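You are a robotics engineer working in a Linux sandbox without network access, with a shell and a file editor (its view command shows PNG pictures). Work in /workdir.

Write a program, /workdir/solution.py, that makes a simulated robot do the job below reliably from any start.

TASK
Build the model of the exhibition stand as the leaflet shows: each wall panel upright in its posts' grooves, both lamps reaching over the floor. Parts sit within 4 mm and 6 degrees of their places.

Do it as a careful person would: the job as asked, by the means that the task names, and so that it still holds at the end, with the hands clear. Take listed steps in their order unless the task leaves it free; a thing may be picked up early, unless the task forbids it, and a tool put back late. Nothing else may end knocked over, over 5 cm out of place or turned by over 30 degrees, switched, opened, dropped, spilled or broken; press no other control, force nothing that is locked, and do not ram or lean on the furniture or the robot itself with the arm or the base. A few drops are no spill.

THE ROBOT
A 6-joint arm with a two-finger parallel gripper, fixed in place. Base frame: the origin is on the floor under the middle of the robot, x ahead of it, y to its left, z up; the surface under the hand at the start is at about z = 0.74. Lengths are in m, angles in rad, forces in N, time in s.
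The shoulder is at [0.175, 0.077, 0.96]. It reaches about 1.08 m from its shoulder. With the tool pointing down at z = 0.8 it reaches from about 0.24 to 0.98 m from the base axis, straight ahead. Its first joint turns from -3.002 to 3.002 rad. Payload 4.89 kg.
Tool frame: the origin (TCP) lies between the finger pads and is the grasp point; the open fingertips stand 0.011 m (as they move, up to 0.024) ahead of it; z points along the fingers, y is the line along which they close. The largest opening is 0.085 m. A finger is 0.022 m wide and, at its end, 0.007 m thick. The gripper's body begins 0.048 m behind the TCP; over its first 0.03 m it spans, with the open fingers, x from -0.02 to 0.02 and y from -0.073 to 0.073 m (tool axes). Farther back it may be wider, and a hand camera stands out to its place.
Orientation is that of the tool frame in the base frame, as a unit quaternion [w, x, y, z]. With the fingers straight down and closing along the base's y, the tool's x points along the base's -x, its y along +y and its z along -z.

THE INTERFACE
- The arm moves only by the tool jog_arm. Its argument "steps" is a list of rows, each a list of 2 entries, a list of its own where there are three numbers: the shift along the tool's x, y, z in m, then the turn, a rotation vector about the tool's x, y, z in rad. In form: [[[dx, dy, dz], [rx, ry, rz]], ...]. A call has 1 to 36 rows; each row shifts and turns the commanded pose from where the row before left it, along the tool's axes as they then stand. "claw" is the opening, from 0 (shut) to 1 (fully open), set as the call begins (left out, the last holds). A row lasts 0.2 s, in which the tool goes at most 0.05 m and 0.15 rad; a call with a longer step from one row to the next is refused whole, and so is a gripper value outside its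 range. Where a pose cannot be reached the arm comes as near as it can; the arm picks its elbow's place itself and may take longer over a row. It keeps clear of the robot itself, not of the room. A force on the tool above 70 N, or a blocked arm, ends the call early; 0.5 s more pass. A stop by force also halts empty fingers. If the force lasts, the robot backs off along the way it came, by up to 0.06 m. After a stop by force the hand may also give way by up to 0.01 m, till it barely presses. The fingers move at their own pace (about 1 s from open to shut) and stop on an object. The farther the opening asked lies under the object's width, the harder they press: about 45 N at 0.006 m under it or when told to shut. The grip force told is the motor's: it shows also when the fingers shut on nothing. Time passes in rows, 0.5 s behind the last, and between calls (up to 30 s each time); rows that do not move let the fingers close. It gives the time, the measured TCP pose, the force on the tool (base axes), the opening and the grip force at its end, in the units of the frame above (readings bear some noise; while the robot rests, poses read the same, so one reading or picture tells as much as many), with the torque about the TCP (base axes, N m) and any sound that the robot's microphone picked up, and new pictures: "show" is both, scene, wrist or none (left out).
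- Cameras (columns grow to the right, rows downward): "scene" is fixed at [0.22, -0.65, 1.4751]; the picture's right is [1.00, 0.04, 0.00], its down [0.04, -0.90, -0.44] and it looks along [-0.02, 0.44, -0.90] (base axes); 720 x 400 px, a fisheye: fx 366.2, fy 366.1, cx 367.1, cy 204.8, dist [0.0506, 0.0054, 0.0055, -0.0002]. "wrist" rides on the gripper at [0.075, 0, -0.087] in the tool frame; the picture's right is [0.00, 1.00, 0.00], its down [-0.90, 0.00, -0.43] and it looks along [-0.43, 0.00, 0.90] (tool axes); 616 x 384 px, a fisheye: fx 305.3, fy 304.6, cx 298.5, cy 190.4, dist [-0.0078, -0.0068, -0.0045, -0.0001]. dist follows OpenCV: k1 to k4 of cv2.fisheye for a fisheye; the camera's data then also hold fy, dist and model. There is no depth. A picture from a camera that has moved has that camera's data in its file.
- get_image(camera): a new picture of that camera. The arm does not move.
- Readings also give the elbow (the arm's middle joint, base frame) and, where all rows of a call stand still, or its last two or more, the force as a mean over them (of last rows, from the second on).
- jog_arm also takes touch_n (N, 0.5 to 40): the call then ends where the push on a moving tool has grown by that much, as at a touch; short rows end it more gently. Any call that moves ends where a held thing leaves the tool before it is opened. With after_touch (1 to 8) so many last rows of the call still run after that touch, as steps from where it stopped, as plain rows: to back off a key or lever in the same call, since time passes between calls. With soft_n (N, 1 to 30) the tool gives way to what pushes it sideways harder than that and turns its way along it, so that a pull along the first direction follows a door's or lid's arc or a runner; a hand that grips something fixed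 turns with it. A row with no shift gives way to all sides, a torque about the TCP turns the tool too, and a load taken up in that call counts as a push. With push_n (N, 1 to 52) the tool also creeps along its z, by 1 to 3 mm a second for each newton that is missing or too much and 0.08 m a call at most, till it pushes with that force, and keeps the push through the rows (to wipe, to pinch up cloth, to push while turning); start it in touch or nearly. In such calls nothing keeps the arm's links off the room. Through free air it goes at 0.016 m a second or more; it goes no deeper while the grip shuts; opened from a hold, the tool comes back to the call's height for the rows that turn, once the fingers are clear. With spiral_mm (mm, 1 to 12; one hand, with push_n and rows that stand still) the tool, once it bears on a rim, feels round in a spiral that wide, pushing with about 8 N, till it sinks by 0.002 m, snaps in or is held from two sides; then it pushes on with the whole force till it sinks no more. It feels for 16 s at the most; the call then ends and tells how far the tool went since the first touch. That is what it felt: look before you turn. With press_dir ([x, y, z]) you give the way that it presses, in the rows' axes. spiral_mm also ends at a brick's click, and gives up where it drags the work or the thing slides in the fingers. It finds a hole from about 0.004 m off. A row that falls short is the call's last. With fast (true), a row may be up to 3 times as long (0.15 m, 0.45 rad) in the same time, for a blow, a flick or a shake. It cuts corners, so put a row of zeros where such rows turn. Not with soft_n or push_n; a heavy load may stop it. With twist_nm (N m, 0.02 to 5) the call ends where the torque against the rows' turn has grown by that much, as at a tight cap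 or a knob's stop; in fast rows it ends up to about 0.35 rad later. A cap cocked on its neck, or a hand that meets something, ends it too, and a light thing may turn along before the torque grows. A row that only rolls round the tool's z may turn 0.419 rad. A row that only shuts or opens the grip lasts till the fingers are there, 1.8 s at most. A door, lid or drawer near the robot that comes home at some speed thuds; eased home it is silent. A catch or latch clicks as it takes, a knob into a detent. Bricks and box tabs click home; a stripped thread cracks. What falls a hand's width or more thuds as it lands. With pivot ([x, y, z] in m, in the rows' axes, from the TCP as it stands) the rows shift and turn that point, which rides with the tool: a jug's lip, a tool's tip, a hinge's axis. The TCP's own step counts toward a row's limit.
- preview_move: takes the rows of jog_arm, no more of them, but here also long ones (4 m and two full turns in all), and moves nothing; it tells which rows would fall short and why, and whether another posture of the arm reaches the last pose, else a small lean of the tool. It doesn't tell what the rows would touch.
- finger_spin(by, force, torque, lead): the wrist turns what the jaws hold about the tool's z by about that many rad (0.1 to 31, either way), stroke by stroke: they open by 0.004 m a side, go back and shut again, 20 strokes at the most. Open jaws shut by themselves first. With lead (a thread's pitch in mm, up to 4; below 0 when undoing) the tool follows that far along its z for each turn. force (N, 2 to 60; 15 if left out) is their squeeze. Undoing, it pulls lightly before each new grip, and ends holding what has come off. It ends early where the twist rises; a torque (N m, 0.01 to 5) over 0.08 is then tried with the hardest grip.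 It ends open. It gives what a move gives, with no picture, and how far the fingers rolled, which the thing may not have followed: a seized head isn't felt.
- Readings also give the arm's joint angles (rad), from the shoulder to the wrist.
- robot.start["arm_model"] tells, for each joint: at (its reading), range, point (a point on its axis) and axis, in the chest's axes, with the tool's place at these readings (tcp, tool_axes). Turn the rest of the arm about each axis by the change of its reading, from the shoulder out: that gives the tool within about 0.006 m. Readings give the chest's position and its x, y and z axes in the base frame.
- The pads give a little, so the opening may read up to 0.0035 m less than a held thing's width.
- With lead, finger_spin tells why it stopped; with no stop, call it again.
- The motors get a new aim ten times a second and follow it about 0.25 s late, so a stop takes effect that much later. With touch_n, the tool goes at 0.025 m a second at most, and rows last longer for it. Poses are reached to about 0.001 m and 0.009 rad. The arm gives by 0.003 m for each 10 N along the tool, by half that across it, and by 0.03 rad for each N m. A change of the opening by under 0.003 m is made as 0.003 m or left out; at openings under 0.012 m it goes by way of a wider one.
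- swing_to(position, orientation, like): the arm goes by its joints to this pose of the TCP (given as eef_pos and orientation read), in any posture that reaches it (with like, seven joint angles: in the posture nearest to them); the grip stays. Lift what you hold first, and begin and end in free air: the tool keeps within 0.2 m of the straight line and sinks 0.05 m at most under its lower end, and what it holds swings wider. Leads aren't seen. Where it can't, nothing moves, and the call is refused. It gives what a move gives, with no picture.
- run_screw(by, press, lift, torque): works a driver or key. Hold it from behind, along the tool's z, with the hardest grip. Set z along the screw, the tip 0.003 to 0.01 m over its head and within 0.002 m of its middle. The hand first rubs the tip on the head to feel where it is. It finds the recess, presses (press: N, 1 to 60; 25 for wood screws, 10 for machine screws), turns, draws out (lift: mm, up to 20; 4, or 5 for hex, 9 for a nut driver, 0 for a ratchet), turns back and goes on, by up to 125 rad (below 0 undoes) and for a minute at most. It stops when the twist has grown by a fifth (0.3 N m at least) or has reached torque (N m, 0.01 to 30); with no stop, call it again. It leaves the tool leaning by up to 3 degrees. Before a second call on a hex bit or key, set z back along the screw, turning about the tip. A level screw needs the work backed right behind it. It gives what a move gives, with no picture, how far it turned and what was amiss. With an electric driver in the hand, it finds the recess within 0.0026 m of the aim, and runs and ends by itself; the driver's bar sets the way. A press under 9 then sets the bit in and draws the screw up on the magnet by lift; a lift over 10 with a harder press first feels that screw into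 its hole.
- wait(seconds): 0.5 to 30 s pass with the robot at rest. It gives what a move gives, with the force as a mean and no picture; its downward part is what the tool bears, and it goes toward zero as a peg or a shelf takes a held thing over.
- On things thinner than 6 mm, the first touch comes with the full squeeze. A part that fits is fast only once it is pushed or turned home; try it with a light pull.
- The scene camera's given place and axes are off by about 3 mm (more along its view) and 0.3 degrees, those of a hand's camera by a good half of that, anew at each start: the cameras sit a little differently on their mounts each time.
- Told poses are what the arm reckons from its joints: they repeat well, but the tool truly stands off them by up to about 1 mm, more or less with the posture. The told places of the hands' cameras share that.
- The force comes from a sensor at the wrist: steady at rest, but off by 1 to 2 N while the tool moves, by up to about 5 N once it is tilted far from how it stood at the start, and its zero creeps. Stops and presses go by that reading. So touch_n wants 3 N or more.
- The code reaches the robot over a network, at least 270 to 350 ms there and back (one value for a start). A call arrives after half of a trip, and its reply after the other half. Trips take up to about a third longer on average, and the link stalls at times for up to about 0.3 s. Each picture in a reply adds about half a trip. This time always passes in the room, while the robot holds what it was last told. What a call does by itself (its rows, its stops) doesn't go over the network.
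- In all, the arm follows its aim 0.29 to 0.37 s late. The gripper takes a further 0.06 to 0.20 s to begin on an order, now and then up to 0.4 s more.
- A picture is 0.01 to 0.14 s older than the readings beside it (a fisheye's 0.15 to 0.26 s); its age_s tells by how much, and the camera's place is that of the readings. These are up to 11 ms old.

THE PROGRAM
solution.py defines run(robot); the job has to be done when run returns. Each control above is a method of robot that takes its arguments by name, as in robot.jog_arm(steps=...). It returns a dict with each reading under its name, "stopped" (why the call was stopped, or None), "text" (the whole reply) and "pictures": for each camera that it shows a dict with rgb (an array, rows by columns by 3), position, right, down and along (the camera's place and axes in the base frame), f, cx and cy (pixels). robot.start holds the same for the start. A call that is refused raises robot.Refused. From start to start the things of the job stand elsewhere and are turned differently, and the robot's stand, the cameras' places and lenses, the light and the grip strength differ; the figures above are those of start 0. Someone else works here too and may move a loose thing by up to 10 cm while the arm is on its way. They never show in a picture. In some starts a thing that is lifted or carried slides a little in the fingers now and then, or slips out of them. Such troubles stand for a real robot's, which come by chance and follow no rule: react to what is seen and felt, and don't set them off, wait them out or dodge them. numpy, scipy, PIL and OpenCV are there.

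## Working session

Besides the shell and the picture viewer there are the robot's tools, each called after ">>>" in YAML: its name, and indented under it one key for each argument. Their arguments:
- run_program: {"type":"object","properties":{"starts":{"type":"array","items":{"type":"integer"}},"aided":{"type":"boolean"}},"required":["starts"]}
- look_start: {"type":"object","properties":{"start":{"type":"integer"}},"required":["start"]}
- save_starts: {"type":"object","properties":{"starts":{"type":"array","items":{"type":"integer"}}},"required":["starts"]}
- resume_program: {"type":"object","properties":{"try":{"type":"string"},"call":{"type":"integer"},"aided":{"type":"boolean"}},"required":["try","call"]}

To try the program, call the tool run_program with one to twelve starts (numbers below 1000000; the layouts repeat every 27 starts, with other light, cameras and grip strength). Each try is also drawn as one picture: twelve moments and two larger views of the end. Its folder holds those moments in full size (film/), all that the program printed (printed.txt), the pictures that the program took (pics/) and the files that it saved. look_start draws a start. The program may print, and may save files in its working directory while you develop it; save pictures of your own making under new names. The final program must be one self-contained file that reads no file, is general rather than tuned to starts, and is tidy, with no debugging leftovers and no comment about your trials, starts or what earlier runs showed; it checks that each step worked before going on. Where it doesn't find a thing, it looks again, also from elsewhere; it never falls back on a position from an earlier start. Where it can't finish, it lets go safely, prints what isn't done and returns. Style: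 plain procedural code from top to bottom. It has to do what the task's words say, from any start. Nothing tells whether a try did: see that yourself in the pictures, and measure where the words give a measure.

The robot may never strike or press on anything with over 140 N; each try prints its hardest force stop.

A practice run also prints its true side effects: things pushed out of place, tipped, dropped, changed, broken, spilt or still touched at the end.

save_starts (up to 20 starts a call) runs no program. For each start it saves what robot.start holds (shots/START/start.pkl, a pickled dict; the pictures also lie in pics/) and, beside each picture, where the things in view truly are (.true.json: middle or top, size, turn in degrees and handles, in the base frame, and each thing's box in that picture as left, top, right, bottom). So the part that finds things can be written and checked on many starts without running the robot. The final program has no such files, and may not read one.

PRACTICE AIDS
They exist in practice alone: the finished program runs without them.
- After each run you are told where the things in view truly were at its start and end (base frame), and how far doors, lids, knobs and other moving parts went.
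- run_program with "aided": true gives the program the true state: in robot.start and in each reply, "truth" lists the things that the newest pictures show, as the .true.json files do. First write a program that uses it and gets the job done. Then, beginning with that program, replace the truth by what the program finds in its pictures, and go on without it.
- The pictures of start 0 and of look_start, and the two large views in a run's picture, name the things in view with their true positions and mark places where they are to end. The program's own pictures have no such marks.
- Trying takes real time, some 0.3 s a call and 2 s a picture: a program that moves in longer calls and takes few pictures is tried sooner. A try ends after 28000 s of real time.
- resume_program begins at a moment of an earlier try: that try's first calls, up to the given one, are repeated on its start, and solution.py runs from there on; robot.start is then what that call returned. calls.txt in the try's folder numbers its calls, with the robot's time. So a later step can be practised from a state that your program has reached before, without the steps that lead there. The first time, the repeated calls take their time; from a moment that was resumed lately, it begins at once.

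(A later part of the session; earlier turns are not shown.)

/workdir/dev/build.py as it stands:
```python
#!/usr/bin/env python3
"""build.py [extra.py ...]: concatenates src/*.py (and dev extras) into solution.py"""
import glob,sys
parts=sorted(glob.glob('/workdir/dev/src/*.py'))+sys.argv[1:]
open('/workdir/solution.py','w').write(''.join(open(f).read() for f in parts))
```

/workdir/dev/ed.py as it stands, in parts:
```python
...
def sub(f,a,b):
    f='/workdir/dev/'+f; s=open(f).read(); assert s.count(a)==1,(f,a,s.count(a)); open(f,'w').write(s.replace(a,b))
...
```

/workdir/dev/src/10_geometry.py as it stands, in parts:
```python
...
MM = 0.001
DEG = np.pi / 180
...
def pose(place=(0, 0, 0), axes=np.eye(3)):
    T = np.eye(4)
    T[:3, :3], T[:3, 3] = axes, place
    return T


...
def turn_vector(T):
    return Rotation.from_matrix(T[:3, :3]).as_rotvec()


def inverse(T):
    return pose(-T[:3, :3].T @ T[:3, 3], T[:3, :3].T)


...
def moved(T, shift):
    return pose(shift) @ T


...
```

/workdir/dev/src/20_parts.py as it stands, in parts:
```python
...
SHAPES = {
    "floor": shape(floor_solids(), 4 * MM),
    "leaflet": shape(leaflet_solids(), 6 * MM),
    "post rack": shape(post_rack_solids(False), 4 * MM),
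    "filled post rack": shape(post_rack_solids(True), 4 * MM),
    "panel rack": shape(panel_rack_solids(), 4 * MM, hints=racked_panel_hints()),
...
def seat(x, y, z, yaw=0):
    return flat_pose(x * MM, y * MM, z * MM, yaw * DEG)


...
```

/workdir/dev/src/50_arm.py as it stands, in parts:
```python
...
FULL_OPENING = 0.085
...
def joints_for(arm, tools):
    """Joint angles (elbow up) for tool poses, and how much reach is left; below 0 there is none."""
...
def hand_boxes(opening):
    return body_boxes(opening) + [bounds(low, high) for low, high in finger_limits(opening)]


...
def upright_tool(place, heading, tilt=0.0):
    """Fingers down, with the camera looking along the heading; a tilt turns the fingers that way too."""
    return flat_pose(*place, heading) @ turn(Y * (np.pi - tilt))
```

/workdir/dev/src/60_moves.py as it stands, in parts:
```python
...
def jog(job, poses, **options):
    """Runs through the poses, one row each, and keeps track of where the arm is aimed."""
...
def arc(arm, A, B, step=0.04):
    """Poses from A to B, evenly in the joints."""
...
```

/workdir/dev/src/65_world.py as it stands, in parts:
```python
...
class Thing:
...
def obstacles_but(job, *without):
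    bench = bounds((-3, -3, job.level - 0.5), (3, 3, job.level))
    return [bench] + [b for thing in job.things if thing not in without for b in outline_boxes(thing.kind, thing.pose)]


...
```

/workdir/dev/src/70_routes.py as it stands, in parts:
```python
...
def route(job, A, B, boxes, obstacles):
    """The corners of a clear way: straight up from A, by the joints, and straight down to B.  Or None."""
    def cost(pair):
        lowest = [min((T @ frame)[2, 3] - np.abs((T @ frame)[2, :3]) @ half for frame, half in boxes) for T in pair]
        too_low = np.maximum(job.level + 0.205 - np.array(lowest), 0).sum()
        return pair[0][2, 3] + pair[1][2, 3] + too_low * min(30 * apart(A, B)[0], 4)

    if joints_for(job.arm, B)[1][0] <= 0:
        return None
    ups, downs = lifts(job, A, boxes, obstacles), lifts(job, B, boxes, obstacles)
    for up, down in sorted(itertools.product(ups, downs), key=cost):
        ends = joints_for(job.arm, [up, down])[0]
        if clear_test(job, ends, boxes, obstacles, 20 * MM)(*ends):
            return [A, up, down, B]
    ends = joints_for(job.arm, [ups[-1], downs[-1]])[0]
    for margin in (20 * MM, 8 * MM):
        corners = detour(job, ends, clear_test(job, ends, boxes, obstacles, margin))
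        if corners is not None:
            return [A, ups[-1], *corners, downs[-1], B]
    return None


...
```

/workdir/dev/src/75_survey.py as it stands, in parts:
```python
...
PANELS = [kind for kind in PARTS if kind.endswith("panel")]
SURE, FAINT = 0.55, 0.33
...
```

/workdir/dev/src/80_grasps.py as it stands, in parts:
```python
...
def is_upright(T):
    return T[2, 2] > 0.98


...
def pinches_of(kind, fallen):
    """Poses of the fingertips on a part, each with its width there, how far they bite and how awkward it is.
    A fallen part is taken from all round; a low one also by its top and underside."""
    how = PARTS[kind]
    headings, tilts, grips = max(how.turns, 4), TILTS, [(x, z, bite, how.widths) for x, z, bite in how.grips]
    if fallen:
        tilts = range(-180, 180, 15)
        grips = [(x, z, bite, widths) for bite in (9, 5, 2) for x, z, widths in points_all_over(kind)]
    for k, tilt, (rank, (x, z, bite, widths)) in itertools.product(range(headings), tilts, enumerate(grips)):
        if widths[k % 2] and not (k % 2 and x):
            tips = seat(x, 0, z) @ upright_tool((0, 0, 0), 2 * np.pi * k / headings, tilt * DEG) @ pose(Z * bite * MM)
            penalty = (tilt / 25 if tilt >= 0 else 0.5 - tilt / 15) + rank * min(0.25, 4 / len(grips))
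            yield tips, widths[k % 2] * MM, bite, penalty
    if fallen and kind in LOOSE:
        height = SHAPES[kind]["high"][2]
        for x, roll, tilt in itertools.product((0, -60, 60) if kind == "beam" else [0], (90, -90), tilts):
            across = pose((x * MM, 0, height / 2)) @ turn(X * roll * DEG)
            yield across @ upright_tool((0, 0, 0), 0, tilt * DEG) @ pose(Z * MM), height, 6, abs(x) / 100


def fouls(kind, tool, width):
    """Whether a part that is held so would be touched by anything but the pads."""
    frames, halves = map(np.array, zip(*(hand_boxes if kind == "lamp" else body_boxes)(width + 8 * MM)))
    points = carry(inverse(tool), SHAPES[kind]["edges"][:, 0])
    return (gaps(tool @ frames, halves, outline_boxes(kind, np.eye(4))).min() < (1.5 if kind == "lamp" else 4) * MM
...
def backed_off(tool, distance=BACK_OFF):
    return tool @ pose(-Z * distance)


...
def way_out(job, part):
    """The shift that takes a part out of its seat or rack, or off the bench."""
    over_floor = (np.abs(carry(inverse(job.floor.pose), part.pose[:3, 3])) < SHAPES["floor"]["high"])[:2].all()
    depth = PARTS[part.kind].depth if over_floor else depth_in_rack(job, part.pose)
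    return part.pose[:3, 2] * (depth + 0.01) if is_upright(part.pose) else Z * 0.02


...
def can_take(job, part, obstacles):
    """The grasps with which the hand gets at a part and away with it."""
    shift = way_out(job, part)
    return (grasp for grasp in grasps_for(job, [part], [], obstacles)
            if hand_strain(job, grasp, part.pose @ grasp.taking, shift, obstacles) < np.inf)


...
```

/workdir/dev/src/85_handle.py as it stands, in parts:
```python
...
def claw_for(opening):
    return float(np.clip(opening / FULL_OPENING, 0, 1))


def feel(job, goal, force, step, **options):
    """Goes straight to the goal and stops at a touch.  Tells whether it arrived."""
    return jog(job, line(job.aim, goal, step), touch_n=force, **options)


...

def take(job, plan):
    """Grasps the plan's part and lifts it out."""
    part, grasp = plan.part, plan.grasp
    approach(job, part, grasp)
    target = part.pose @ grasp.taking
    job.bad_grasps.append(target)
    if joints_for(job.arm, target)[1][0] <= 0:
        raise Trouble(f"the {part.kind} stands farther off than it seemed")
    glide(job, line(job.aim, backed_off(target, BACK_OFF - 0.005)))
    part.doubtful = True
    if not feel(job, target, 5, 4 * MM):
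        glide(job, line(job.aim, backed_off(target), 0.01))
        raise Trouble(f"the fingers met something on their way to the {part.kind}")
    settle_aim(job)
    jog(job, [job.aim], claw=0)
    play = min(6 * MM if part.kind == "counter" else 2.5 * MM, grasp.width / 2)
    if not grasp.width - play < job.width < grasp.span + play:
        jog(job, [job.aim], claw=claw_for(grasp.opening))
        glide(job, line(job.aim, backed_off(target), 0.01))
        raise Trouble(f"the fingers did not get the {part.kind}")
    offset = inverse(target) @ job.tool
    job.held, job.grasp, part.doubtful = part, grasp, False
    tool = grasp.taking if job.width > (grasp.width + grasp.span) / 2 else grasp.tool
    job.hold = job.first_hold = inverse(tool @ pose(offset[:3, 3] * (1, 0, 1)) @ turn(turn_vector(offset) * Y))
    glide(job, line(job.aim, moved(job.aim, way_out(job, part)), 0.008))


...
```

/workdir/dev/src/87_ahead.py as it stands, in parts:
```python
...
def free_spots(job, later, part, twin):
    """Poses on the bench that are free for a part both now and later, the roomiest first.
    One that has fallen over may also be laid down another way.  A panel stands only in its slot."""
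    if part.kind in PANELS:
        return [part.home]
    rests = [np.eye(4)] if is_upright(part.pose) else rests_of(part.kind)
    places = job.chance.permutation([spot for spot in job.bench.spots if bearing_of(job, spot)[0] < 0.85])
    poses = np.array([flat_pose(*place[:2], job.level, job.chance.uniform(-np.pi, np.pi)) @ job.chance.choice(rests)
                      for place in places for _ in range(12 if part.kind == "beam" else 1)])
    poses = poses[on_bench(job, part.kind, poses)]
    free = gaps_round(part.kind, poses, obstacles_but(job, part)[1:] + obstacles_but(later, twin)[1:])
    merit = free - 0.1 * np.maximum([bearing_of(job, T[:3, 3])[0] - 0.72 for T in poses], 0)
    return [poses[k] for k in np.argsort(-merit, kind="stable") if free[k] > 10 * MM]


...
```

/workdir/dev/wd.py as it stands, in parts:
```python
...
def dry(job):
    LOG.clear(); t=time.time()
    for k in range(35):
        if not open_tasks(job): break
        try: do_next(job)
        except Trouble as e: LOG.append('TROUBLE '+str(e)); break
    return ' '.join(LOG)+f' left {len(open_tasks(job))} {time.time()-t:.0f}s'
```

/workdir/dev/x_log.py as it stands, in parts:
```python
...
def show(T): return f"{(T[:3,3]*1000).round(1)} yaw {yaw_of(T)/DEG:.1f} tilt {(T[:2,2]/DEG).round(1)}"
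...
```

```bash
cd /workdir/dev; grep -n -E "route\(|robot_allows" src/*; cd ../runs; echo; for d in $(ls | grep -E "^0(2[4-9]|3|4|5)"); do if grep -q "panel slipped" $d/printed.txt 2>/dev/null; then echo $d: $(grep "panel slipped" $d/printed.txt | cut -c1-60| head -2) "|" $(grep -E "^Not done|stand is built" $d/printed.txt | tail -1| cut -c1-80); fi; done; ls | grep -E "^0(2[4-9]|3|4|5)" | wc -l
```

```text
src/70_routes.py:60:def route(job, A, B, boxes, obstacles):
src/70_routes.py:88:    rows, corners = [], route(job, job.aim, goal, boxes, obstacles_but(job, job.held))
src/70_routes.py:91:        corners = route(job, rows[0], goal, boxes, obstacles_but(job))
src/70_routes.py:102:def robot_allows(job, poses):
src/80_grasps.py:186:        if (route(job, job.aim, backed_off(target), hand_boxes(grasp.opening), obstacles_but(job))
src/80_grasps.py:187:                and route(job, moved(target, way_out(job, part)), over, boxes, obstacles_but(job, part))
src/80_grasps.py:188:                and robot_allows(job, arc(job.arm, job.aim, backed_off(target), 0.15) + [target])):

027_start317: Trouble: the teal panel slipped out of the fingers. | The stand is built.
034_start348: Trouble: the white panel slipped out of the fingers. | Not done: white panel, orange panel, purple panel, lamp, lamp, beam.
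042_start414: Trouble: the orange panel slipped out of the fingers. | Not done: orange panel, purple panel, lamp, lamp, beam.
050_start450: Trouble: the teal panel slipped out of the fingers. | Not done: teal panel, purple panel, lamp, lamp, beam.
050_start451: Trouble: the white panel slipped out of the fingers. | Not done: white panel, purple panel, lamp, lamp, beam.
117
```

```bash
cd /workdir/dev; cat src/72_fallen* src/75_survey* | sed -n 1,345p; cat x_log.py x_res.py; for s in 450 451; do cat ../runs/050_start$s/printed.txt; wc -l ../runs/050_start$s/calls.txt; ls ../runs/050_start$s/pics | tail -2; done
```

```text
# ---------------------------------------------------------------- finding a part that has fallen

ASLANT = (8, 8, 8, 8, 8, 8)


def strange_edges(job, view, without):
    """For twelve directions: how far each pixel lies from an edge of that direction which no known thing explains."""
    channel = np.hypot(*slopes(view)).argmax(2)[..., None]
    across, down = (np.take_along_axis(image, channel, 2)[..., 0] for image in slopes(view))
    edges = cv2.Canny(np.int16(16 * across), np.int16(16 * down), 64, 128, L2gradient=True)
    for thing in (thing for thing in job.things if thing not in without):
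        seen = visible_edges(view, SHAPES[thing.kind], thing.pose, scenery(job, thing, *without))
        for ends in project(view, carry(thing.pose, seen[:, :1] + seen[:, 1:2] * [[-8 * MM], [8 * MM]])):
            cv2.line(edges, *np.int32(ends.round()).tolist(), 0, 3)
    direction = np.arctan2(across, -down) * 12 / np.pi
    blanks = [np.uint8((edges == 0) | (abs((direction - k + 6) % 12 - 6) > 1)) for k in range(12)]
    return np.array([cv2.distanceTransform(blank, cv2.DIST_L2, 3) for blank in blanks])


def edge_merits(view, depth, nearness, points):
    """For many sets of points along edges, each point with a second one just ahead: how near to like edges they lie."""
    pixels, ahead = project(view, points)
    across, down = np.moveaxis(ahead - pixels, -1, 0)
    direction = np.int32(np.arctan2(down, across) * 12 / np.pi + 12.5) % 12
    distance = np.linalg.norm(points[0] - view["eye"][:3, 3], axis=-1)
    shown = sample(depth, pixels / 2, cv2.INTER_NEAREST) > distance - 4 * MM
    columns, rows = np.moveaxis(np.int32(pixels + 0.5) * shown[..., None], -1, 0)
    return (nearness[direction, rows, columns] * shown).mean(1)


def tumbled_poses(job, views, form, centre, radius, without):
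    """Poses at any slant that lay a shape on strange edges, but not on the leaflet's print.  They are bred from
    random ones, in which the lowest corner lies between the bench and the height of the floor."""
    def merits_of(places, axes):
        lowest = job.level + np.abs(axes[:, 2]) @ (form["high"] - form["low"]) / 2
        places[:, 2] = np.clip(places[:, 2], lowest, lowest + 0.032)
        points = places[:, None] + probes[:, None] @ axes.transpose(0, 2, 1)
        return sum(edge_merits(*sight, points) for sight in zip(views, depths, nearnesses))

    leaflet = [(SHAPES[thing.kind]["solids"], thing.pose) for thing in spare(job, "leaflet")]
    depths = [depth_map(view, scenery(job, *without)) for view in views]
    depths = [depth * ((depth < depth_map(view, leaflet)) | (depth > 8)) for view, depth in zip(views, depths)]
    distances = [strange_edges(job, view, without) for view in views]
    edges = job.chance.permutation(form["edges"])[:40]
    probes = np.array([edges[:, 0], edges[:, 0] + 0.1 * MM * edges[:, 1]]) - middle_of(form)
    spots = job.bench.spots[np.linalg.norm((job.bench.spots - centre)[:, :2], axis=1) < radius]
    places = job.chance.choice(spots, int(3e5 * radius) // 5000 * 5000) if len(spots) else np.tile(centre, (5000, 1))
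    places = places + job.chance.uniform(-0.006, (0.006, 0.006, 0.126), places.shape)
    axes = Rotation.from_quat(job.chance.normal(size=(len(places), 4))).as_matrix()
    for count, size in zip(np.geomspace(2000, 50, 20).astype(int), np.geomspace(1, 0.12, 20)):
        nearnesses = [near - 0.7 * near.mean(0) for near in (np.exp(-far / (14 * float(size))) for far in distances)]
        merits = np.concatenate([merits_of(places[k:k + 5000], axes[k:k + 5000]) for k in range(0, len(places), 5000)])
        places, axes, merits = (values[np.argsort(-merits)[:count]] for values in (places, axes, merits))
        for _ in range(6000 // count):
            shifted = places + job.chance.normal(0, 0.012 * size, places.shape)
            turned = Rotation.from_rotvec(job.chance.normal(0, 0.2 * size, places.shape)).as_matrix() @ axes
            new = merits_of(shifted, turned)
            better = new > merits
            places[better], axes[better], merits[better] = shifted[better], turned[better], new[better]
    return [pose(*pair) @ pose(-middle_of(form)) for pair in zip(places, axes)]


def rate_fallen(views, form, T, others):
    """Like judge, but colours are less sure in a part that has fallen, and one that hardly shows counts for little."""
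    T, agreement, count = fit(views, form, T, ASLANT, others, pose(carry(T, middle_of(form))), (6, 4, 2.5, 1.5))
    shown = min(count / (0.5 * len(form["edges"])), 1)
    rating = agreement * (shown ** 2 * colour_match(views, form, T, others)) ** 0.25
    return 0 if overlaps(form, T, others) else rating, T


# ---------------------------------------------------------------- looking round

PANELS = [kind for kind in PARTS if kind.endswith("panel")]
SURE, FAINT = 0.55, 0.33
LOOSE = ["beam", "counter", "tower", "table", "plinth", "lamp", "lamp"]


def look_from(job, goals, count=99):
    """Pictures from the first of these poses to which there is a way."""
    views = []
    for goal in goals:
        if len(views) < count:
            try:
                views.append(snap(job, way_to(job, goal, FULL_OPENING), **({} if job.held else {"claw": 1})))
            except Trouble:
                continue
    return views


def look_at(job, point, distance, count):
    """Pictures of a point from several sides."""
    goals = []
    for side, tilt in ((0, 0.1), (1.2, 0.1), (-1.2, 0.1), (0, 0.55), (0.6, 0.55), (-0.6, 0.55), (0, -0.3), (0, 0.9)):
        T = upright_tool((0, 0, 0), bearing_of(job, point)[1] + side, tilt)
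        T = moved(T, point - carry(T @ job.mount, Z * distance))
        if room(job, [T], hand_boxes(FULL_OPENING), obstacles_but(job))[0] > 20 * MM:
            goals.append(T)
    return look_from(job, goals, count)


def look_over_bench(job, turned=0.0):
    """Two rows of pictures across the bench, on both sides of the floor."""
    radius, bearing = bearing_of(job, job.floor.pose[:3, 3])
    far = np.clip(radius + 0.07, 0.62, 0.79)
    stations = [(radius - 0.17, bearing + side / radius, 1.15) for side in (-0.33, 0, 0.33)]
    stations += [(far, bearing + side / far, 1.09) for side in (0.44, 0.22, 0, -0.22, -0.44)]
    return look_from(job, [upright_tool(polar(job, r, b, z), b + turned) for r, b, z in stations])


def best_in(job, views, kind, centre, radius, without=(), rest=np.eye(4)):
    """The rating and the pose of the best match for a kind of thing on the bench round a centre."""
    if not views:
        return 0, None
    quarters = {"lamp": (0, 1, 2, 3), "floor": (0, 2), "leaflet": (0, 2), "panel rack": (0, 1), "counter": (0, 1)}
    return search(views, SHAPES[kind], rest, np.r_[centre[:2], job.level], radius, scenery(job, *without),
                  quarters.get(kind, (0,)) if rest[2, 2] > 0.9 else (0, 1, 2, 3))


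def best_anyhow(job, views, kind, centre, radius, without):
    """Like best_in, but a part may also lie on its side, on the floor, or at any slant."""
    best = best_in(job, views, kind, centre, radius, without)
    if best[0] > GOOD or kind not in PARTS or not views:
        return best
    form, others = MARKED[kind], scenery(job, *without)
    poses = tumbled_poses(job, views, form, centre, radius, without) + ([best[1]] if best[0] else [])
    best = best_of(rate_fallen(views, form, T, others) for T in poses)
    pivot = middle_of(shape(form["solids"][:1])) if kind == "lamp" else middle_of(form)
    changes = [turned_about(pivot, vector) for vector in Rotation.create_group("O").as_rotvec()]
    best = best_of(rate_fallen(views, form, best[1] @ change, others) for change in changes)
    for shift in itertools.product((4 * MM, -4 * MM, 8 * MM, -8 * MM), (X, Y, Z)):
        best = best_of([best, rate_fallen(views, form, best[1] @ pose(np.multiply(*shift)), others)])
    return best


def find_floor(job):
    """Looks ahead and to both sides till the floor shows."""
    bearing = bearing_of(job, job.tool[:3, 3])[1]
    glide(job, line(job.aim, moved(job.aim, Z * max(1.15 - job.aim[2, 3], 0))), claw=1)
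    for side, radius in itertools.product((0, 0.7, -0.7, 1.4, -1.4, 2.1, -2.1), (0.5, 0.62)):
        for view in look_from(job, [upright_tool(polar(job, radius, bearing + side, 1.2), bearing + side, 0.1)]):
            view["gain"] = bench_gain(view["rgb"])
            rating, T = best_in(job, [view], "floor", carry(view["eye"], Z * 0.55), 0.6)
            if rating > 0.35:
                job.floor = Thing("floor", T)
                job.things.append(job.floor)
                return
    raise Trouble("the floor is not to be seen")


def calibration_views(job):
    """Close pictures of the floor with the hand turned and tilted in several ways."""
    middle = job.floor.pose[:3, 3] * (1, 1, 0) + Z * (job.level + 0.23)
    goals = []
    for side, tilt, back in ((0, 0, 0.05), (0, 0.45, 0.12), (1.57, 0, 0.04), (1.57, -0.5, -0.12),
                             (-1.57, 0, 0.04), (-1.57, -0.5, -0.12), (2.7, 0, 0.04)):
        heading = bearing_of(job, middle)[1] + side
        goals.append(upright_tool(middle - back * turn(Z * heading)[:3, 0], heading, tilt))
    return look_from(job, goals)


def confirm(job, thing, views, *without):
    """Fits a thing where it is believed to be; gives the share of its edges that agree, and its pose.
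    A panel leans to either side in its rack, so it is fitted from several leans.
    On its seat the grooves hide its ends, so there the fit may not shift it lengthwise."""
    form, others, T = SHAPES[thing.kind], scenery(job, thing, *without), thing.pose
    if thing.kind in PANELS and rack_round(job, T):
        slot = flat_pose(*carry(T, Z * 0.012), yaw_of(T))
        found = [fit(views, form, slot @ turn(X * lean * DEG) @ pose(-Z * 0.012), (2, 1, 1, 1, 0.3, 1), others, slot,
                     (6, 3, 1.5)) for lean in range(-4, 5)]
        T, agreement, _ = max(found, key=lambda f: f[1] * np.sqrt(colour_match(views, form, f[0], others) + 0.02))
    elif thing.kind in PANELS and thing.seat is not None:
        found = [fit(views, form, T, (0.1, 3, 1, 0.7, 0.3, 6), others, T, reaches)
                 for reaches in ((3, 1.5), (10, 6, 3, 1.5))]
        T, agreement, _ = max(found, key=lambda f: f[1])
    else:
        lean = 0.1 if thing.seat is None and thing.kind in LOOSE and T[2, 2] > 0.999 else 0.7
        T, agreement, _ = fit(views, form, T, (3, 3, 1, lean, lean, 6), others, None, (10, 6, 3, 1.5))
    return agreement, T


def note_posts(job, views, rack):
    """Notes the posts' rack with the posts in its holes; gives how well they show."""
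    posts = [Thing("post", rack @ seat(x, y, 4)) for x, y in SLOTS["post rack"]]
    job.things += [Thing("post rack", rack), *posts]
    return np.mean([confirm(job, post, views)[0] for post in posts])


def note_panels(job, views, rack):
    """Notes the panels' rack with the panels in the slots where their colours show; gives how well they show."""
    panels = [Thing("white panel", rack @ seat(x, y, 4)) for x, y in SLOTS["panel rack"]]
    job.things += [Thing("panel rack", rack), *panels]
    match = {(panel, kind): colour_match(views, SHAPES[kind], panel.pose, scenery(job, panel))
             for panel in panels for kind in PANELS}
    order = max(itertools.permutations(PANELS), key=lambda kinds: sum(match[pair] for pair in zip(panels, kinds)))
    for panel, kind in zip(panels, order):
        panel.kind, panel.home = kind, panel.pose
    agreements = []
    for panel in panels:
        agreement, panel.pose = confirm(job, panel, views)
        agreements.append(agreement)
    return np.mean(agreements)


def note_rack(job, views, kind):
    """Notes a rack with all that stands in it; gives how well that shows.
    Its holes repeat, so it is also tried one hole further to each side."""
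    form, fill, shifts = {"post rack": ("filled post rack", note_posts, (50 * X, 50 * Y)),
                          "panel rack": ("panel rack", note_panels, (60 * Y,))}[kind]
    rating, found = best_in(job, views, form, job.floor.pose[:3, 3], 0.65)
    if not rating:
        return 0
    racks = [found] + [judge(views, SHAPES[form], found @ pose(way * shift * MM), UPRIGHT, scenery(job))[1]
                       for shift in shifts for way in (1, -1)]
    known, rated = job.things, []
    for rack in racks:
        job.things = list(known)
        rated.append((fill(job, views, rack), job.things))
    shown, job.things = best_of(rated)
    return shown


def note(job, views, kind, least):
    """Adds a thing of this kind to what is known, if the views show one well enough."""
    known = list(job.things)
    if kind.endswith("rack"):
        shown = note_rack(job, views, kind) > least + 0.2
    else:
        rating, T = best_in(job, views, kind, job.floor.pose[:3, 3], 0.65)
        job.things.append(Thing(kind, T))
        shown = rating > least + 0.12 * (kind == "leaflet")
    if not shown:
        job.things = known


def map_bench(job, views):
    """Notes where the bench is: where the views show a colour as warm as round the floor, or a thing stands."""
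    grid = square_grid(job.floor.pose[:3, 3], 4 * MM, 160)
    total, count = 0, 1e-6
    for view in views:
        pixels, distance = project(view, grid), np.linalg.norm(grid - view["eye"][:3, 3], axis=-1)
        shown = sample(depth_map(view, scenery(job)), pixels / 2, cv2.INTER_NEAREST) > distance
        total, count = total + shown[..., None] * sample(view["rgb"], pixels) * job.gain, count + shown
    light, red, blue = np.moveaxis(tones(total / count[..., None]), -1, 0)
    near = (np.linalg.norm(grid - job.floor.pose[:3, 3], axis=-1) < 0.22) & (count > 0.5)
    bench = (red - blue > np.median((red - blue)[near]) - 0.07) & (light > np.median(light[near]) - 0.3)
    for thing in job.things:
        footprint = (carry(thing.pose, SHAPES[thing.kind]["corners"]) - grid[0, 0])[:, :2] / (4 * MM)
        bench = cv2.fillConvexPoly(np.uint8(bench), cv2.convexHull(np.int32(footprint.round())), 1)
    bench = cv2.erode(np.uint8(binary_fill_holes(cv2.medianBlur(bench, 7))), np.ones((7, 7)), borderValue=0)
    job.bench = SimpleNamespace(mask=bench, corner=grid[0, 0], spots=grid[::3, ::3][bench[::3, ::3] > 0])


def on_bench(job, kind, poses):
    """For each pose, whether such a thing would stand wholly on the bench."""
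    corners = np.array([carry(T, SHAPES[kind]["corners"]) for T in poses])
    return sample(job.bench.mask, (corners - job.bench.corner)[..., :2] / (4 * MM), cv2.INTER_NEAREST).all(1)


def missing(job):
    kinds = ["leaflet", "post rack", "panel rack"] + LOOSE
    for thing in job.things:
        if thing.kind in kinds:
            kinds.remove(thing.kind)
    return kinds


def note_missing(job, views):
    """Searches the views for all that has not been found yet, then further views taken with the hand turned."""
    for turned, least in ((0, 0.33), (1.2, 0.29), (-1.2, 0.24)):
        more = look_over_bench(job, turned) if turned and missing(job) else []
        for kind in missing(job):
            note(job, views + more, kind, least)


def survey(job):
    """Finds the floor, sets the camera's mount right on it, and notes all else on the bench."""
    find_floor(job)
    views = look_over_bench(job)
    if not views:
        raise Trouble("the arm does not get over the bench")
    job.gain = slate_gain(views, job.floor.pose)
    for view in views:
        view["gain"] = job.gain
    rating, T = best_in(job, views, "floor", job.floor.pose[:3, 3], 0.15, [job.floor])
    if rating > 0.25:
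        set_floor(job, T)
    floor, correction = calibrate(views + calibration_views(job), job.floor.pose)
    job.mount, job.level = job.mount @ correction, floor[2, 3]
    set_floor(job, floor)
    note_missing(job, views)
    map_bench(job, views)


def sits_at(part, T):
    """Whether a pose that was seen bears out the part's seat."""
    corners = SHAPES[part.kind]["corners"]
    raised = (carry(T, corners) - carry(part.pose, corners))[:, 2]
    return np.abs(raised).max() < 4 * MM and np.linalg.norm((T - part.pose)[:2, 3]) < 3.5 * MM


def right_way_round(job, thing, T, views):
    """A post is the same at both ends, so the handier one counts as its top.  The beam's sockets tell its underside."""
    form = MARKED[thing.kind]
    both = T, T @ turned_about(middle_of(form), X * np.pi)
    if thing.kind == "post":
        return max(both, key=lambda U: 2 * U[2, 2] + bearing_of(job, U[:3, 3])[0])
    if thing.kind == "beam" and views:
        return max(both, key=lambda U: np.prod(fit(views, form, U, [0.3] * 6, scenery(job, thing))[1:]))
    return T


def best_near(job, views, kind, centre, without):
    """Like best_anyhow; where that gives little, the centre's close surroundings are searched more densely."""
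    best = best_anyhow(job, views, kind, centre, 0.2, without)
    return best if best[0] > GOOD else best_of([best, best_anyhow(job, views, kind, centre, 0.08, without)])


def find_again(job, thing):
    """Looks for a thing from several sides: at its place and near it, then where views of the whole bench suggest."""
    thing.doubtful = True
    gone = [thing] + [part for part in job.things if thing is job.floor and part.seat is not None]
    middle = middle_of(SHAPES[thing.kind])
    views = look_at(job, carry(thing.pose, middle), 0.35, 3)
    agreement, T = confirm(job, thing, views, *gone) if views else (0, None)
    if agreement < SURE:
        rating, found = best_near(job, views, thing.kind, carry(thing.pose, middle), gone)
        if max(rating, agreement) < FAINT:
            views = look_over_bench(job, job.chance.uniform(-1, 1))
            rating, found = best_anyhow(job, views, thing.kind, job.floor.pose[:3, 3], 0.65, gone)
            if rating:
                views = look_at(job, carry(found, middle), 0.35, 3)
                rating, found = best_near(job, views, thing.kind, carry(found, middle), gone)
        if max(rating, agreement) < FAINT:
            raise Trouble(f"the {thing.kind} is not to be seen")
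        if rating > max(0.85 * agreement, FAINT):
            T = found
    T = right_way_round(job, thing, T, views)
    if thing.seat is not None and not sits_at(thing, T):
        thing.seat = None
    thing.pose, thing.doubtful = T, False
    set_floor(job, job.floor.pose)


# ======== dev logging
import pickle, time, os
np.set_printoptions(suppress=True, linewidth=220, precision=2)
DEV = SimpleNamespace(job=None, n=0, calls=0, t0=time.time(), fits=[], quiet=0, resume=None, stop=None)
def show(T): return f"{(T[:3,3]*1000).round(1)} yaw {yaw_of(T)/DEG:.1f} tilt {(T[:2,2]/DEG).round(1)}"
def tw(T): return f"{(T[:3,3]*1000).round(2)} {(turn_vector(T)/DEG).round(2)}"
def P(*a): print(f"[{DEV.calls}]", *a, file=open('log.txt', 'a'))
class Counting:
    def __init__(s, r): s._r = r
    def __getattr__(s, k):
        v = getattr(s._r, k)
        if k in ('jog_arm', 'preview_move', 'wait', 'get_image'):
            def f(**kw):
                DEV.calls += 1
                r = v(**kw)
                if k == 'jog_arm':
                    print(DEV.calls, len(kw['steps']), {a: b for a, b in kw.items() if a != 'steps'}, r['eef_pos'], r['contact_force'], r['ft_torque'], r['grip_width'], (r['stopped'] or '')[:60], file=open('jogs.txt', 'a'))
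                if k == 'jog_arm' and r['stopped'] and 'as much as was asked' not in r['stopped']: P('   STOPPED', r['stopped'], r['contact_force'], r['grip_width'])
                if k == 'jog_arm':
                    for l in r['text'].split('\n'):
                        if 'sound' in l or 'heard' in l or 'thud' in l: P('   SOUND', l)
                return r
            return f
        return v
def wrap(name, after=None, before=None):
    f = globals()[name]
    def g(*a, **k):
        b = before(*a, **k) if before else None
        try: r = f(*a, **k)
        except Trouble as e:
            if name in ('do_next', 'survey', 'way_to', 'withdraw'): P('  TROUBLE in', name, e)
            raise
        if after: after(r, b, *a, **k)
        return r
    globals()[name] = g
def dump_view(v, job):
    d = {k: x for k, x in v.items() if isinstance(k, str) and k not in ('slopes', 'tones', 'rgb', 'truth')}
    d['png'] = cv2.imencode('.png', v['rgb'])[1]
    d['things'] = [(t.kind, t.pose.copy(), t is job.held) for t in job.things]; d['hold'] = getattr(job, 'hold', None); d['calls'] = DEV.calls
    d['truth'] = job.reply.get('truth'); d['reply'] = {k: x for k, x in job.reply.items() if k not in ('pictures', 'truth')}; d['cam'] = camera_pose(job.reply['pictures']['wrist'])
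    os.makedirs('v', exist_ok=True); pickle.dump(d, open(f'v/{DEV.calls:04d}.pkl', 'wb'))
wrap('snap', lambda r, b, job, *a, **k: dump_view(r, job))
wrap('best_in', lambda r, b, job, views, kind, *a, **k: P('  best', kind, round(r[0], 2), show(r[1]) if r[1] is not None else ''))
wrap('calibrate', lambda r, b, *a: P('  calibrate', len(a[0]), show(r[0]), tw(r[1])))
def checkpoint(job):
    if job.held: return
    d = {k: v for k, v in vars(job).items() if k not in ('robot', 'reply', 'grasp')}
    d['things'] = [(t.kind, t.pose, t.seat, t.doubtful, t.home, t.dropped) for t in job.things]; d['floor'] = job.things.index(job.floor)
    os.makedirs('c', exist_ok=True); pickle.dump(d, open(f'c/{DEV.calls:04d}.pkl', 'wb'))
def restore(robot, f):
    d = pickle.load(open(f, 'rb')); job = SimpleNamespace(**d); job.robot = robot
    job.things = [Thing(*t) for t in d['things']]; job.floor = job.things[d['floor']]; job.reply = robot.start
    DEV.calls = int(f[-8:-4]); return job
def _next(job):
    checkpoint(job); P('=====', [k for k, _ in open_tasks(job)][:1], 'held', job.held and job.held.kind, 'doubt', [t.kind for t in job.things if t.doubtful], round(time.time() - DEV.t0), 's')
    if DEV.stop and DEV.stop(job): raise SystemExit
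wrap('do_next', None, _next)
wrap('take', lambda r, b, job, plan: P('  took', round(job.width * 1e3, 1), tw(job.grasp.tool @ job.hold)), lambda job, r: P('  plan', r.part.kind, round(float(r.cost), 1), tw(r.grasp.tool), round(r.grasp.opening, 3)))
wrap('way_to'); wrap('survey'); wrap('withdraw')
wrap('set_down', None, lambda job, goal: P('  SET_DOWN', job.held.kind, show(goal)))
wrap('draw_floor', lambda r, b, job, shift: P('  drawn', tw(job.floor.pose @ inverse(b)), show(job.floor.pose)), lambda job, shift: (P('  DRAW', shift * 1e3, show(job.floor.pose)), job.floor.pose)[1])
wrap('confirm', lambda r, b, job, thing, views, *a: P('  confirm', thing.kind, len(views), round(r[0], 2), tw(inverse(thing.pose) @ r[1])))
wrap('measure_hold', lambda r, b, job, view, *a: P('  hold', np.round(r, 2), tw(job.hold @ inverse(b))), lambda job, view, *a: job.hold)
wrap('measure_floor', lambda r, b, job, view, place: P('  floor', r, round(DEV.agree, 2), tw(inverse(b) @ job.floor.pose @ place)), lambda job, view, place: job.floor.pose @ place)
wrap('measure_seat', lambda r, b, job, view, kind, place: place[2, 3] > 0.027 and P('  seat', tw(inverse(job.floor.pose @ place) @ r)))
wrap('steer', lambda r, b, job, wanted: P('  steer', DEV.calls - b, tw(inverse(wanted) @ job.tool @ job.hold)), lambda *a: DEV.calls)
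wrap('poke', lambda r, b, job, goal, depth: P('  POKE', job.held.kind, r, tw(inverse(goal) @ job.tool @ job.hold), job.reply['contact_force']))
def _fit(r, b, *a, **k): DEV.agree = r[1]
wrap('fit', _fit)
_run = run
def run(robot):
    robot = Counting(robot)
    if DEV.resume:
        job = restore(robot, DEV.resume); globals()['begin'] = lambda r: job; globals()['survey'] = lambda j: None
    try: _run(robot)
    except SystemExit: pass
    P('END', round(time.time() - DEV.t0))
CASES={'/workdir/runs/042_start414/c/0301.pkl':'orange panel','/workdir/runs/042_start420/c/0084.pkl':'table'}
_run2=run
def run(robot):
    DEV.resume=min(CASES,key=lambda f:np.linalg.norm(pickle.load(open(f,'rb'))['tool'][:3,3]-robot.start['eef_pos']))
    kind=CASES[DEV.resume]
    DEV.stop=lambda job: kind not in [k for k,_ in open_tasks(job)] and not any(t.doubtful for t in job.things) or DEV.calls>int(DEV.resume[-8:-4])+220
    _r=restore
    def r2(robot,f):
        job=_r(robot,f)
        for t in job.things:
            if t.doubtful: t.dropped=True
        return job
    globals()['restore']=r2
    _run2(robot)
Trouble: the post slipped out of the fingers.
Trouble: the fingers met something on their way to the post.
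Trouble: there is no way to bring the post to its place.
Trouble: the post was not where it had been.
Trouble: the teal panel slipped out of the fingers.
Trouble: there is no way to bring the teal panel to its place.
Trouble: there is no way to bring the teal panel to its place.
Trouble: there is no way to bring the teal panel to its place.
Trouble: there is no way to bring the teal panel to its place.
Trouble: there is no way to bring the teal panel to its place.
Not done: teal panel, purple panel, lamp, lamp, beam.
340 ../runs/050_start450/calls.txt
387_wrist.json
387_wrist.png
Trouble: the white panel slipped out of the fingers.
Trouble: the white panel is not to be seen.
Trouble: there is no way to bring the white panel to its place.
Trouble: there is no way to bring the white panel to its place.
Trouble: there is no way to bring the white panel to its place.
Trouble: there is no way to bring the white panel to its place.
Trouble: there is no way to bring the white panel to its place.
Not done: white panel, purple panel, lamp, lamp, beam.
269 ../runs/050_start451/calls.txt
314_wrist.json
314_wrist.png
```

```bash
cd /workdir/dev; cat ed.py; sed -n 1,200p src/40_fit.py | grep -n -A32 "^def fit"; cat > e_.py <<'EOF'
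from ed import *
sub('70_routes', '''def route(job, A, B, boxes, obstacles):
    """The corners of a clear way: straight up from A, by the joints, and straight down to B.  Or None."""''',
'''def routes(job, A, B, boxes, obstacles):
    """The corners of clear ways, the best first: straight up from A, by the joints, and straight down to B."""''')
sub('70_routes', '''    if joints_for(job.arm, B)[1][0] <= 0:
        return None
    ups''', '''    if joints_for(job.arm, B)[1][0] <= 0:
        return
    ups''')
sub('70_routes', '''            return [A, up, down, B]''', '''            yield [A, up, down, B]''')
sub('70_routes', '''            return [A, ups[-1], *corners, downs[-1], B]
    return None
''', '''            yield [A, ups[-1], *corners, downs[-1], B]


def robot_allows(job, poses):
    """Whether the robot's own body leaves room for the arm on the way through these poses."""
    stations = [job.aim] + poses
    steps = [inverse(A) @ B for A, B in zip(stations, stations[1:])]
    rows = [[step[:3, 3].tolist(), turn_vector(step).tolist()] for step in steps]
    try:
        return "robot's body" not in job.robot.preview_move(steps=rows)["text"]
    except job.robot.Refused:
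        return True


def route(job, A, B, boxes, obstacles, before=()):
    """The first clear way that the robot's body allows too, after the poses that lead to A.  Or None."""
    for corners in routes(job, A, B, boxes, obstacles):
        swing = [T for first, second in zip(corners[1:-2], corners[2:-1]) for T in arc(job.arm, first, second, 0.1)]
        if robot_allows(job, [*before, corners[1], *swing, B]):
            return corners
    return None
''')
s=open('src/70_routes.py').read()
k=s.rindex('\n\ndef robot_allows')
open('src/70_routes.py','w').write(s[:k])
sub('70_routes', '''        corners = route(job, rows[0], goal, boxes, obstacles_but(job))''', '''        corners = route(job, rows[0], goal, boxes, obstacles_but(job), rows[:1])''')
sub('80_grasps', '''        if (route(job, job.aim, backed_off(target), hand_boxes(grasp.opening), obstacles_but(job))
                and route(job, moved(target, way_out(job, part)), over, boxes, obstacles_but(job, part))
                and robot_allows(job, arc(job.arm, job.aim, backed_off(target), 0.15) + [target])):
''', '''        taking = arc(job.arm, job.aim, backed_off(target), 0.15) + [target, moved(target, way_out(job, part))]
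        if (robot_allows(job, taking)
                and route(job, job.aim, backed_off(target), hand_boxes(grasp.opening), obstacles_but(job))
                and route(job, taking[-1], over, boxes, obstacles_but(job, part), taking)):
''')
sub('80_grasps', '''    A fallen part is taken from all round; a low one also by its top and underside."""''',
'''    A fallen part is taken from all round; a low one also by its top and underside.  A narrow panel
    just fits between the jaws by its edges; there the fingertips stop short of its face, and feel on from there."""''')
sub('80_grasps', '''height, 6, abs(x) / 100
''', '''height, 6, abs(x) / 100
    if fallen and kind in NARROW_PANELS:
        for heading, tilt, z in itertools.product((90, -90), (60, 45, 75, 90, -60, -45, -75, -90), (108, 90)):
            short = (2 + 11 * np.cos(tilt * DEG)) / abs(np.sin(tilt * DEG))
            tips = seat(0, 0, z) @ upright_tool((0, 0, 0), heading * DEG, tilt * DEG) @ pose(-Z * short * MM)
            yield tips, 2 * SHAPES[kind]["high"][0], 0, 6 + abs(tilt - 60) / 60
''')
sub('75_survey', '''SURE, FAINT''', '''NARROW_PANELS = [kind for kind in PANELS if 2 * SHAPES[kind]["high"][0] < FULL_OPENING]
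SURE, FAINT''')
sub('85_handle', '''def take(job, plan):''', '''def straddle(job, grasp):
    """Sets the fingertips beside a panel's edges, as far as what lies under it, and shuts them a little.
    Tells whether the panel is between them."""
    feel(job, backed_off(job.aim, -0.009), 4, MM)
    jog(job, [job.aim], claw=claw_for(grasp.width - 7 * MM))
    return job.width > grasp.width - 4.5 * MM


def take(job, plan):''')
sub('85_handle', '''    jog(job, [job.aim], claw=0)
    play = min(6 * MM if part.kind == "counter" else 2.5 * MM, grasp.width / 2)
''', '''    by_edges = part.kind in PANELS and grasp.width > 0.01
    if not by_edges or straddle(job, grasp):
        jog(job, [job.aim], claw=0)
    play = min(6 * MM if part.kind == "counter" else 4.5 * MM if by_edges else 2.5 * MM, grasp.width / 2)
''')
sub('87_ahead', '''A panel stands only in its slot."""
    if part.kind in PANELS:
        return [part.home]''', '''A panel stands only in a slot."""
    if part.kind in PANELS:
        return [panel.home for panel in job.things
                if panel is part or (part.kind in NARROW_PANELS and panel.kind in PANELS and panel.seat is not None)]''')
EOF
python3 e_.py && python3 build.py && python3 lint.py; ls ../runs/042_start414/c | tail -4; ls ../runs/034_start348/c | tail -3; grep -n -A1 preview ../runs/050_start451/calls.txt | tail -8
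```

```text
import re
def sub(f,a,b):
    f='/workdir/dev/'+f; s=open(f).read(); assert s.count(a)==1,(f,a,s.count(a)); open(f,'w').write(s.replace(a,b))
def cut(f,name,new):
    f='/workdir/dev/'+f; s=open(f).read(); m=re.search(r'^def '+name+r'\(.*?(?=^\n\n(def |# ---|@|class |[A-Z_]+ =)|\Z)',s,re.S|re.M); assert m,name
    open(f,'w').write(s[:m.start()]+new.lstrip('\n')+s[m.end():] if new else s[:m.start()]+s[m.end()+2:])
83:def fit(views, form, T, spread, others=(), frame=None, reaches=(4, 2.5, 1.5)):
84-    """Moves a shape onto its edges in the views.  The spread tells how far it may shift (mm) and turn
85-    (degrees) in the frame.  Gives the pose, the share of its edges that agree, and their number."""
86-    frame = pose(T[:3, 3]) if frame is None else frame
87-    spread = np.multiply(spread, [MM] * 3 + [DEG] * 3) + 1e-6
88-    twist, first = np.zeros(6), T
89-    for reach in reaches:
90-        found = [edge_offsets(view, visible_edges(view, form, T, others), T, reach) for view in views]
91-        points, leverage, offsets, strength = map(np.concatenate, zip(*found))
92-        rows = twist_rows(points, leverage, moved(frame, frame[:3, :3] @ twist[:3]))
93-        step, _ = robust_step(rows, offsets, strength, spread, twist, reach)
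94-        twist += step
95-        T = twisted(frame, twist) @ first
96-    agree = (np.abs(offsets - rows @ step) < 0.7) & (strength > 4)
97-    return T, agree.sum() / (len(agree) + 5), agree.sum()
0294.pkl
0301.pkl
0304.pkl
0322.pkl
0218.pkl
0225.pkl
0228.pkl
192:192 576.2 s preview_move
193-193 582.2 s jog_arm
--
213:213 635.4 s preview_move
214-214 643.6 s jog_arm
--
233:233 695.0 s preview_move
234-234 703.3 s jog_arm
Traceback (most recent call last):
  File "/workdir/dev/e_.py", line 2, in <module>
    sub('70_routes', '''def route(job, A, B, boxes, obstacles):
    ~~~^^^^^^^^^^^^^^^^^^^^^^^^^^^^^^^^^^^^^^^^^^^^^^^^^^^^^^^^
        """The corners of a clear way: straight up from A, by the joints, and straight down to B.  Or None."""''',
        ^^^^^^^^^^^^^^^^^^^^^^^^^^^^^^^^^^^^^^^^^^^^^^^^^^^^^^^^^^^^^^^^^^^^^^^^^^^^^^^^^^^^^^^^^^^^^^^^^^^^^^^^^^
    '''def routes(job, A, B, boxes, obstacles):
    ^^^^^^^^^^^^^^^^^^^^^^^^^^^^^^^^^^^^^^^^^^^
        """The corners of clear ways, the best first: straight up from A, by the joints, and straight down to B."""''')
        ^^^^^^^^^^^^^^^^^^^^^^^^^^^^^^^^^^^^^^^^^^^^^^^^^^^^^^^^^^^^^^^^^^^^^^^^^^^^^^^^^^^^^^^^^^^^^^^^^^^^^^^^^^^^^^^
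  File "/workdir/dev/ed.py", line 3, in sub
    f='/workdir/dev/'+f; s=open(f).read(); assert s.count(a)==1,(f,a,s.count(a)); open(f,'w').write(s.replace(a,b))
                           ~~~~^^^
FileNotFoundError: [Errno 2] No such file or directory: '/workdir/dev/70_routes'
```

>>> save_starts:
  starts: [450,451]

```text
shots/450: start.pkl, pics/000_scene.true.json, pics/000_wrist.true.json
shots/451: start.pkl, pics/000_scene.true.json, pics/000_wrist.true.json
```

```bash
cd /workdir/dev; sed -i -E "s/^sub\('([0-9]+_[a-z]+)'/sub('src\/\1.py'/" e_.py; python3 e_.py && python3 build.py && python3 lint.py; sed -n 233,250p ../runs/050_start451/calls.txt; grep -n preview ../runs/050_start450/calls.txt | tail -4;  sed -n 305,340p ../runs/050_start450/calls.txt | tr '\n' ';'
cat > t141.py <<'EOF'
from wd import *
import sys,glob
def load(f):
    d=pickle.load(open(f,'rb')); job=SimpleNamespace(**d)
    job.things=[Thing(*t) for t in d['things']]; job.floor=job.things[d['floor']]; return job
if __name__=='__main__':
  for f in sys.argv[1:]:
    job=load(f)
    for t in job.things:
        if t.kind in PANELS:
            print(t.kind,show(t.pose),t.seat is not None,t.doubtful,t.dropped, (t.pose[:3,2]).round(2))
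            if t.doubtful or not is_upright(t.pose):
                t.doubtful=False; t.dropped=True; Pn=t
    t0=time.time()
    G=list(can_take(job,Pn,obstacles_but(job,Pn))); print('takeable',[(round(g.width*1e3),round(g.penalty,2)) for g in G])
    print(dry(job))
EOF
OMP_NUM_THREADS=1 python3 t141.py ../runs/042_start414/c/0322.pkl ../runs/034_start348/c/0228.pkl
```

```text
2201 lines
unused ['run'] dups []
233 695.0 s preview_move
234 703.3 s jog_arm
235 704.5 s jog_arm
236 706.1 s jog_arm
237 709.5 s jog_arm
238 711.1 s jog_arm
239 712.9 s jog_arm
240 717.1 s jog_arm
241 719.9 s jog_arm
242 723.9 s jog_arm
243 729.7 s jog_arm
244 762.4 s jog_arm
245 765.8 s jog_arm
246 769.2 s jog_arm
247 772.6 s jog_arm
248 775.9 s jog_arm
249 779.0 s jog_arm
250 782.2 s jog_arm
250:250 765.0 s preview_move
278:278 821.9 s preview_move
288:288 882.1 s preview_move
309:309 939.8 s preview_move
305 930.6 s jog_arm;306 933.9 s jog_arm;307 935.5 s jog_arm;308 938.4 s jog_arm;309 939.8 s preview_move;310 947.9 s jog_arm;311 949.3 s jog_arm;312 950.7 s jog_arm;313 954.2 s jog_arm;314 955.9 s jog_arm;315 957.6 s jog_arm;316 965.2 s jog_arm;317 967.0 s jog_arm;318 968.7 s jog_arm;319 971.6 s jog_arm;320 972.8 s jog_arm;321 975.1 s jog_arm;322 976.9 s jog_arm;323 985.3 s jog_arm;324 987.5 s jog_arm;325 990.4 s jog_arm;326 992.0 s jog_arm;327 994.8 s jog_arm;328 1001.8 s jog_arm;329 1004.5 s jog_arm;330 1007.5 s jog_arm;331 1011.3 s jog_arm;332 1014.0 s jog_arm;333 1016.9 s jog_arm;334 1020.8 s jog_arm;335 1023.5 s jog_arm;336 1026.4 s jog_arm;337 1030.2 s jog_arm;338 1032.9 s jog_arm;339 1035.8 s jog_arm;340 1039.2 s jog_arm;white panel [443.2  563.1  768.37] yaw 146.61 tilt [0.02 0.06] True False False [0. 0. 1.]
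orange panel [337.8  657.78 768.67] yaw 8.25 tilt [ 0.29 -1.86] False False False [ 0.01 -0.03  1.  ]
teal panel [520.01 512.47 768.4 ] yaw 146.61 tilt [0.02 0.06] True False False [0. 0. 1.]
purple panel [297.28 891.24 743.11] yaw -45.19 tilt [-1.74 -1.74] False False False [-0.03 -0.03  1.  ]
Traceback (most recent call last):
  File "/workdir/dev/t141.py", line 15, in <module>
    G=list(can_take(job,Pn,obstacles_but(job,Pn))); print('takeable',[(round(g.width*1e3),round(g.penalty,2)) for g in G])
                        ^^
NameError: name 'Pn' is not defined
```

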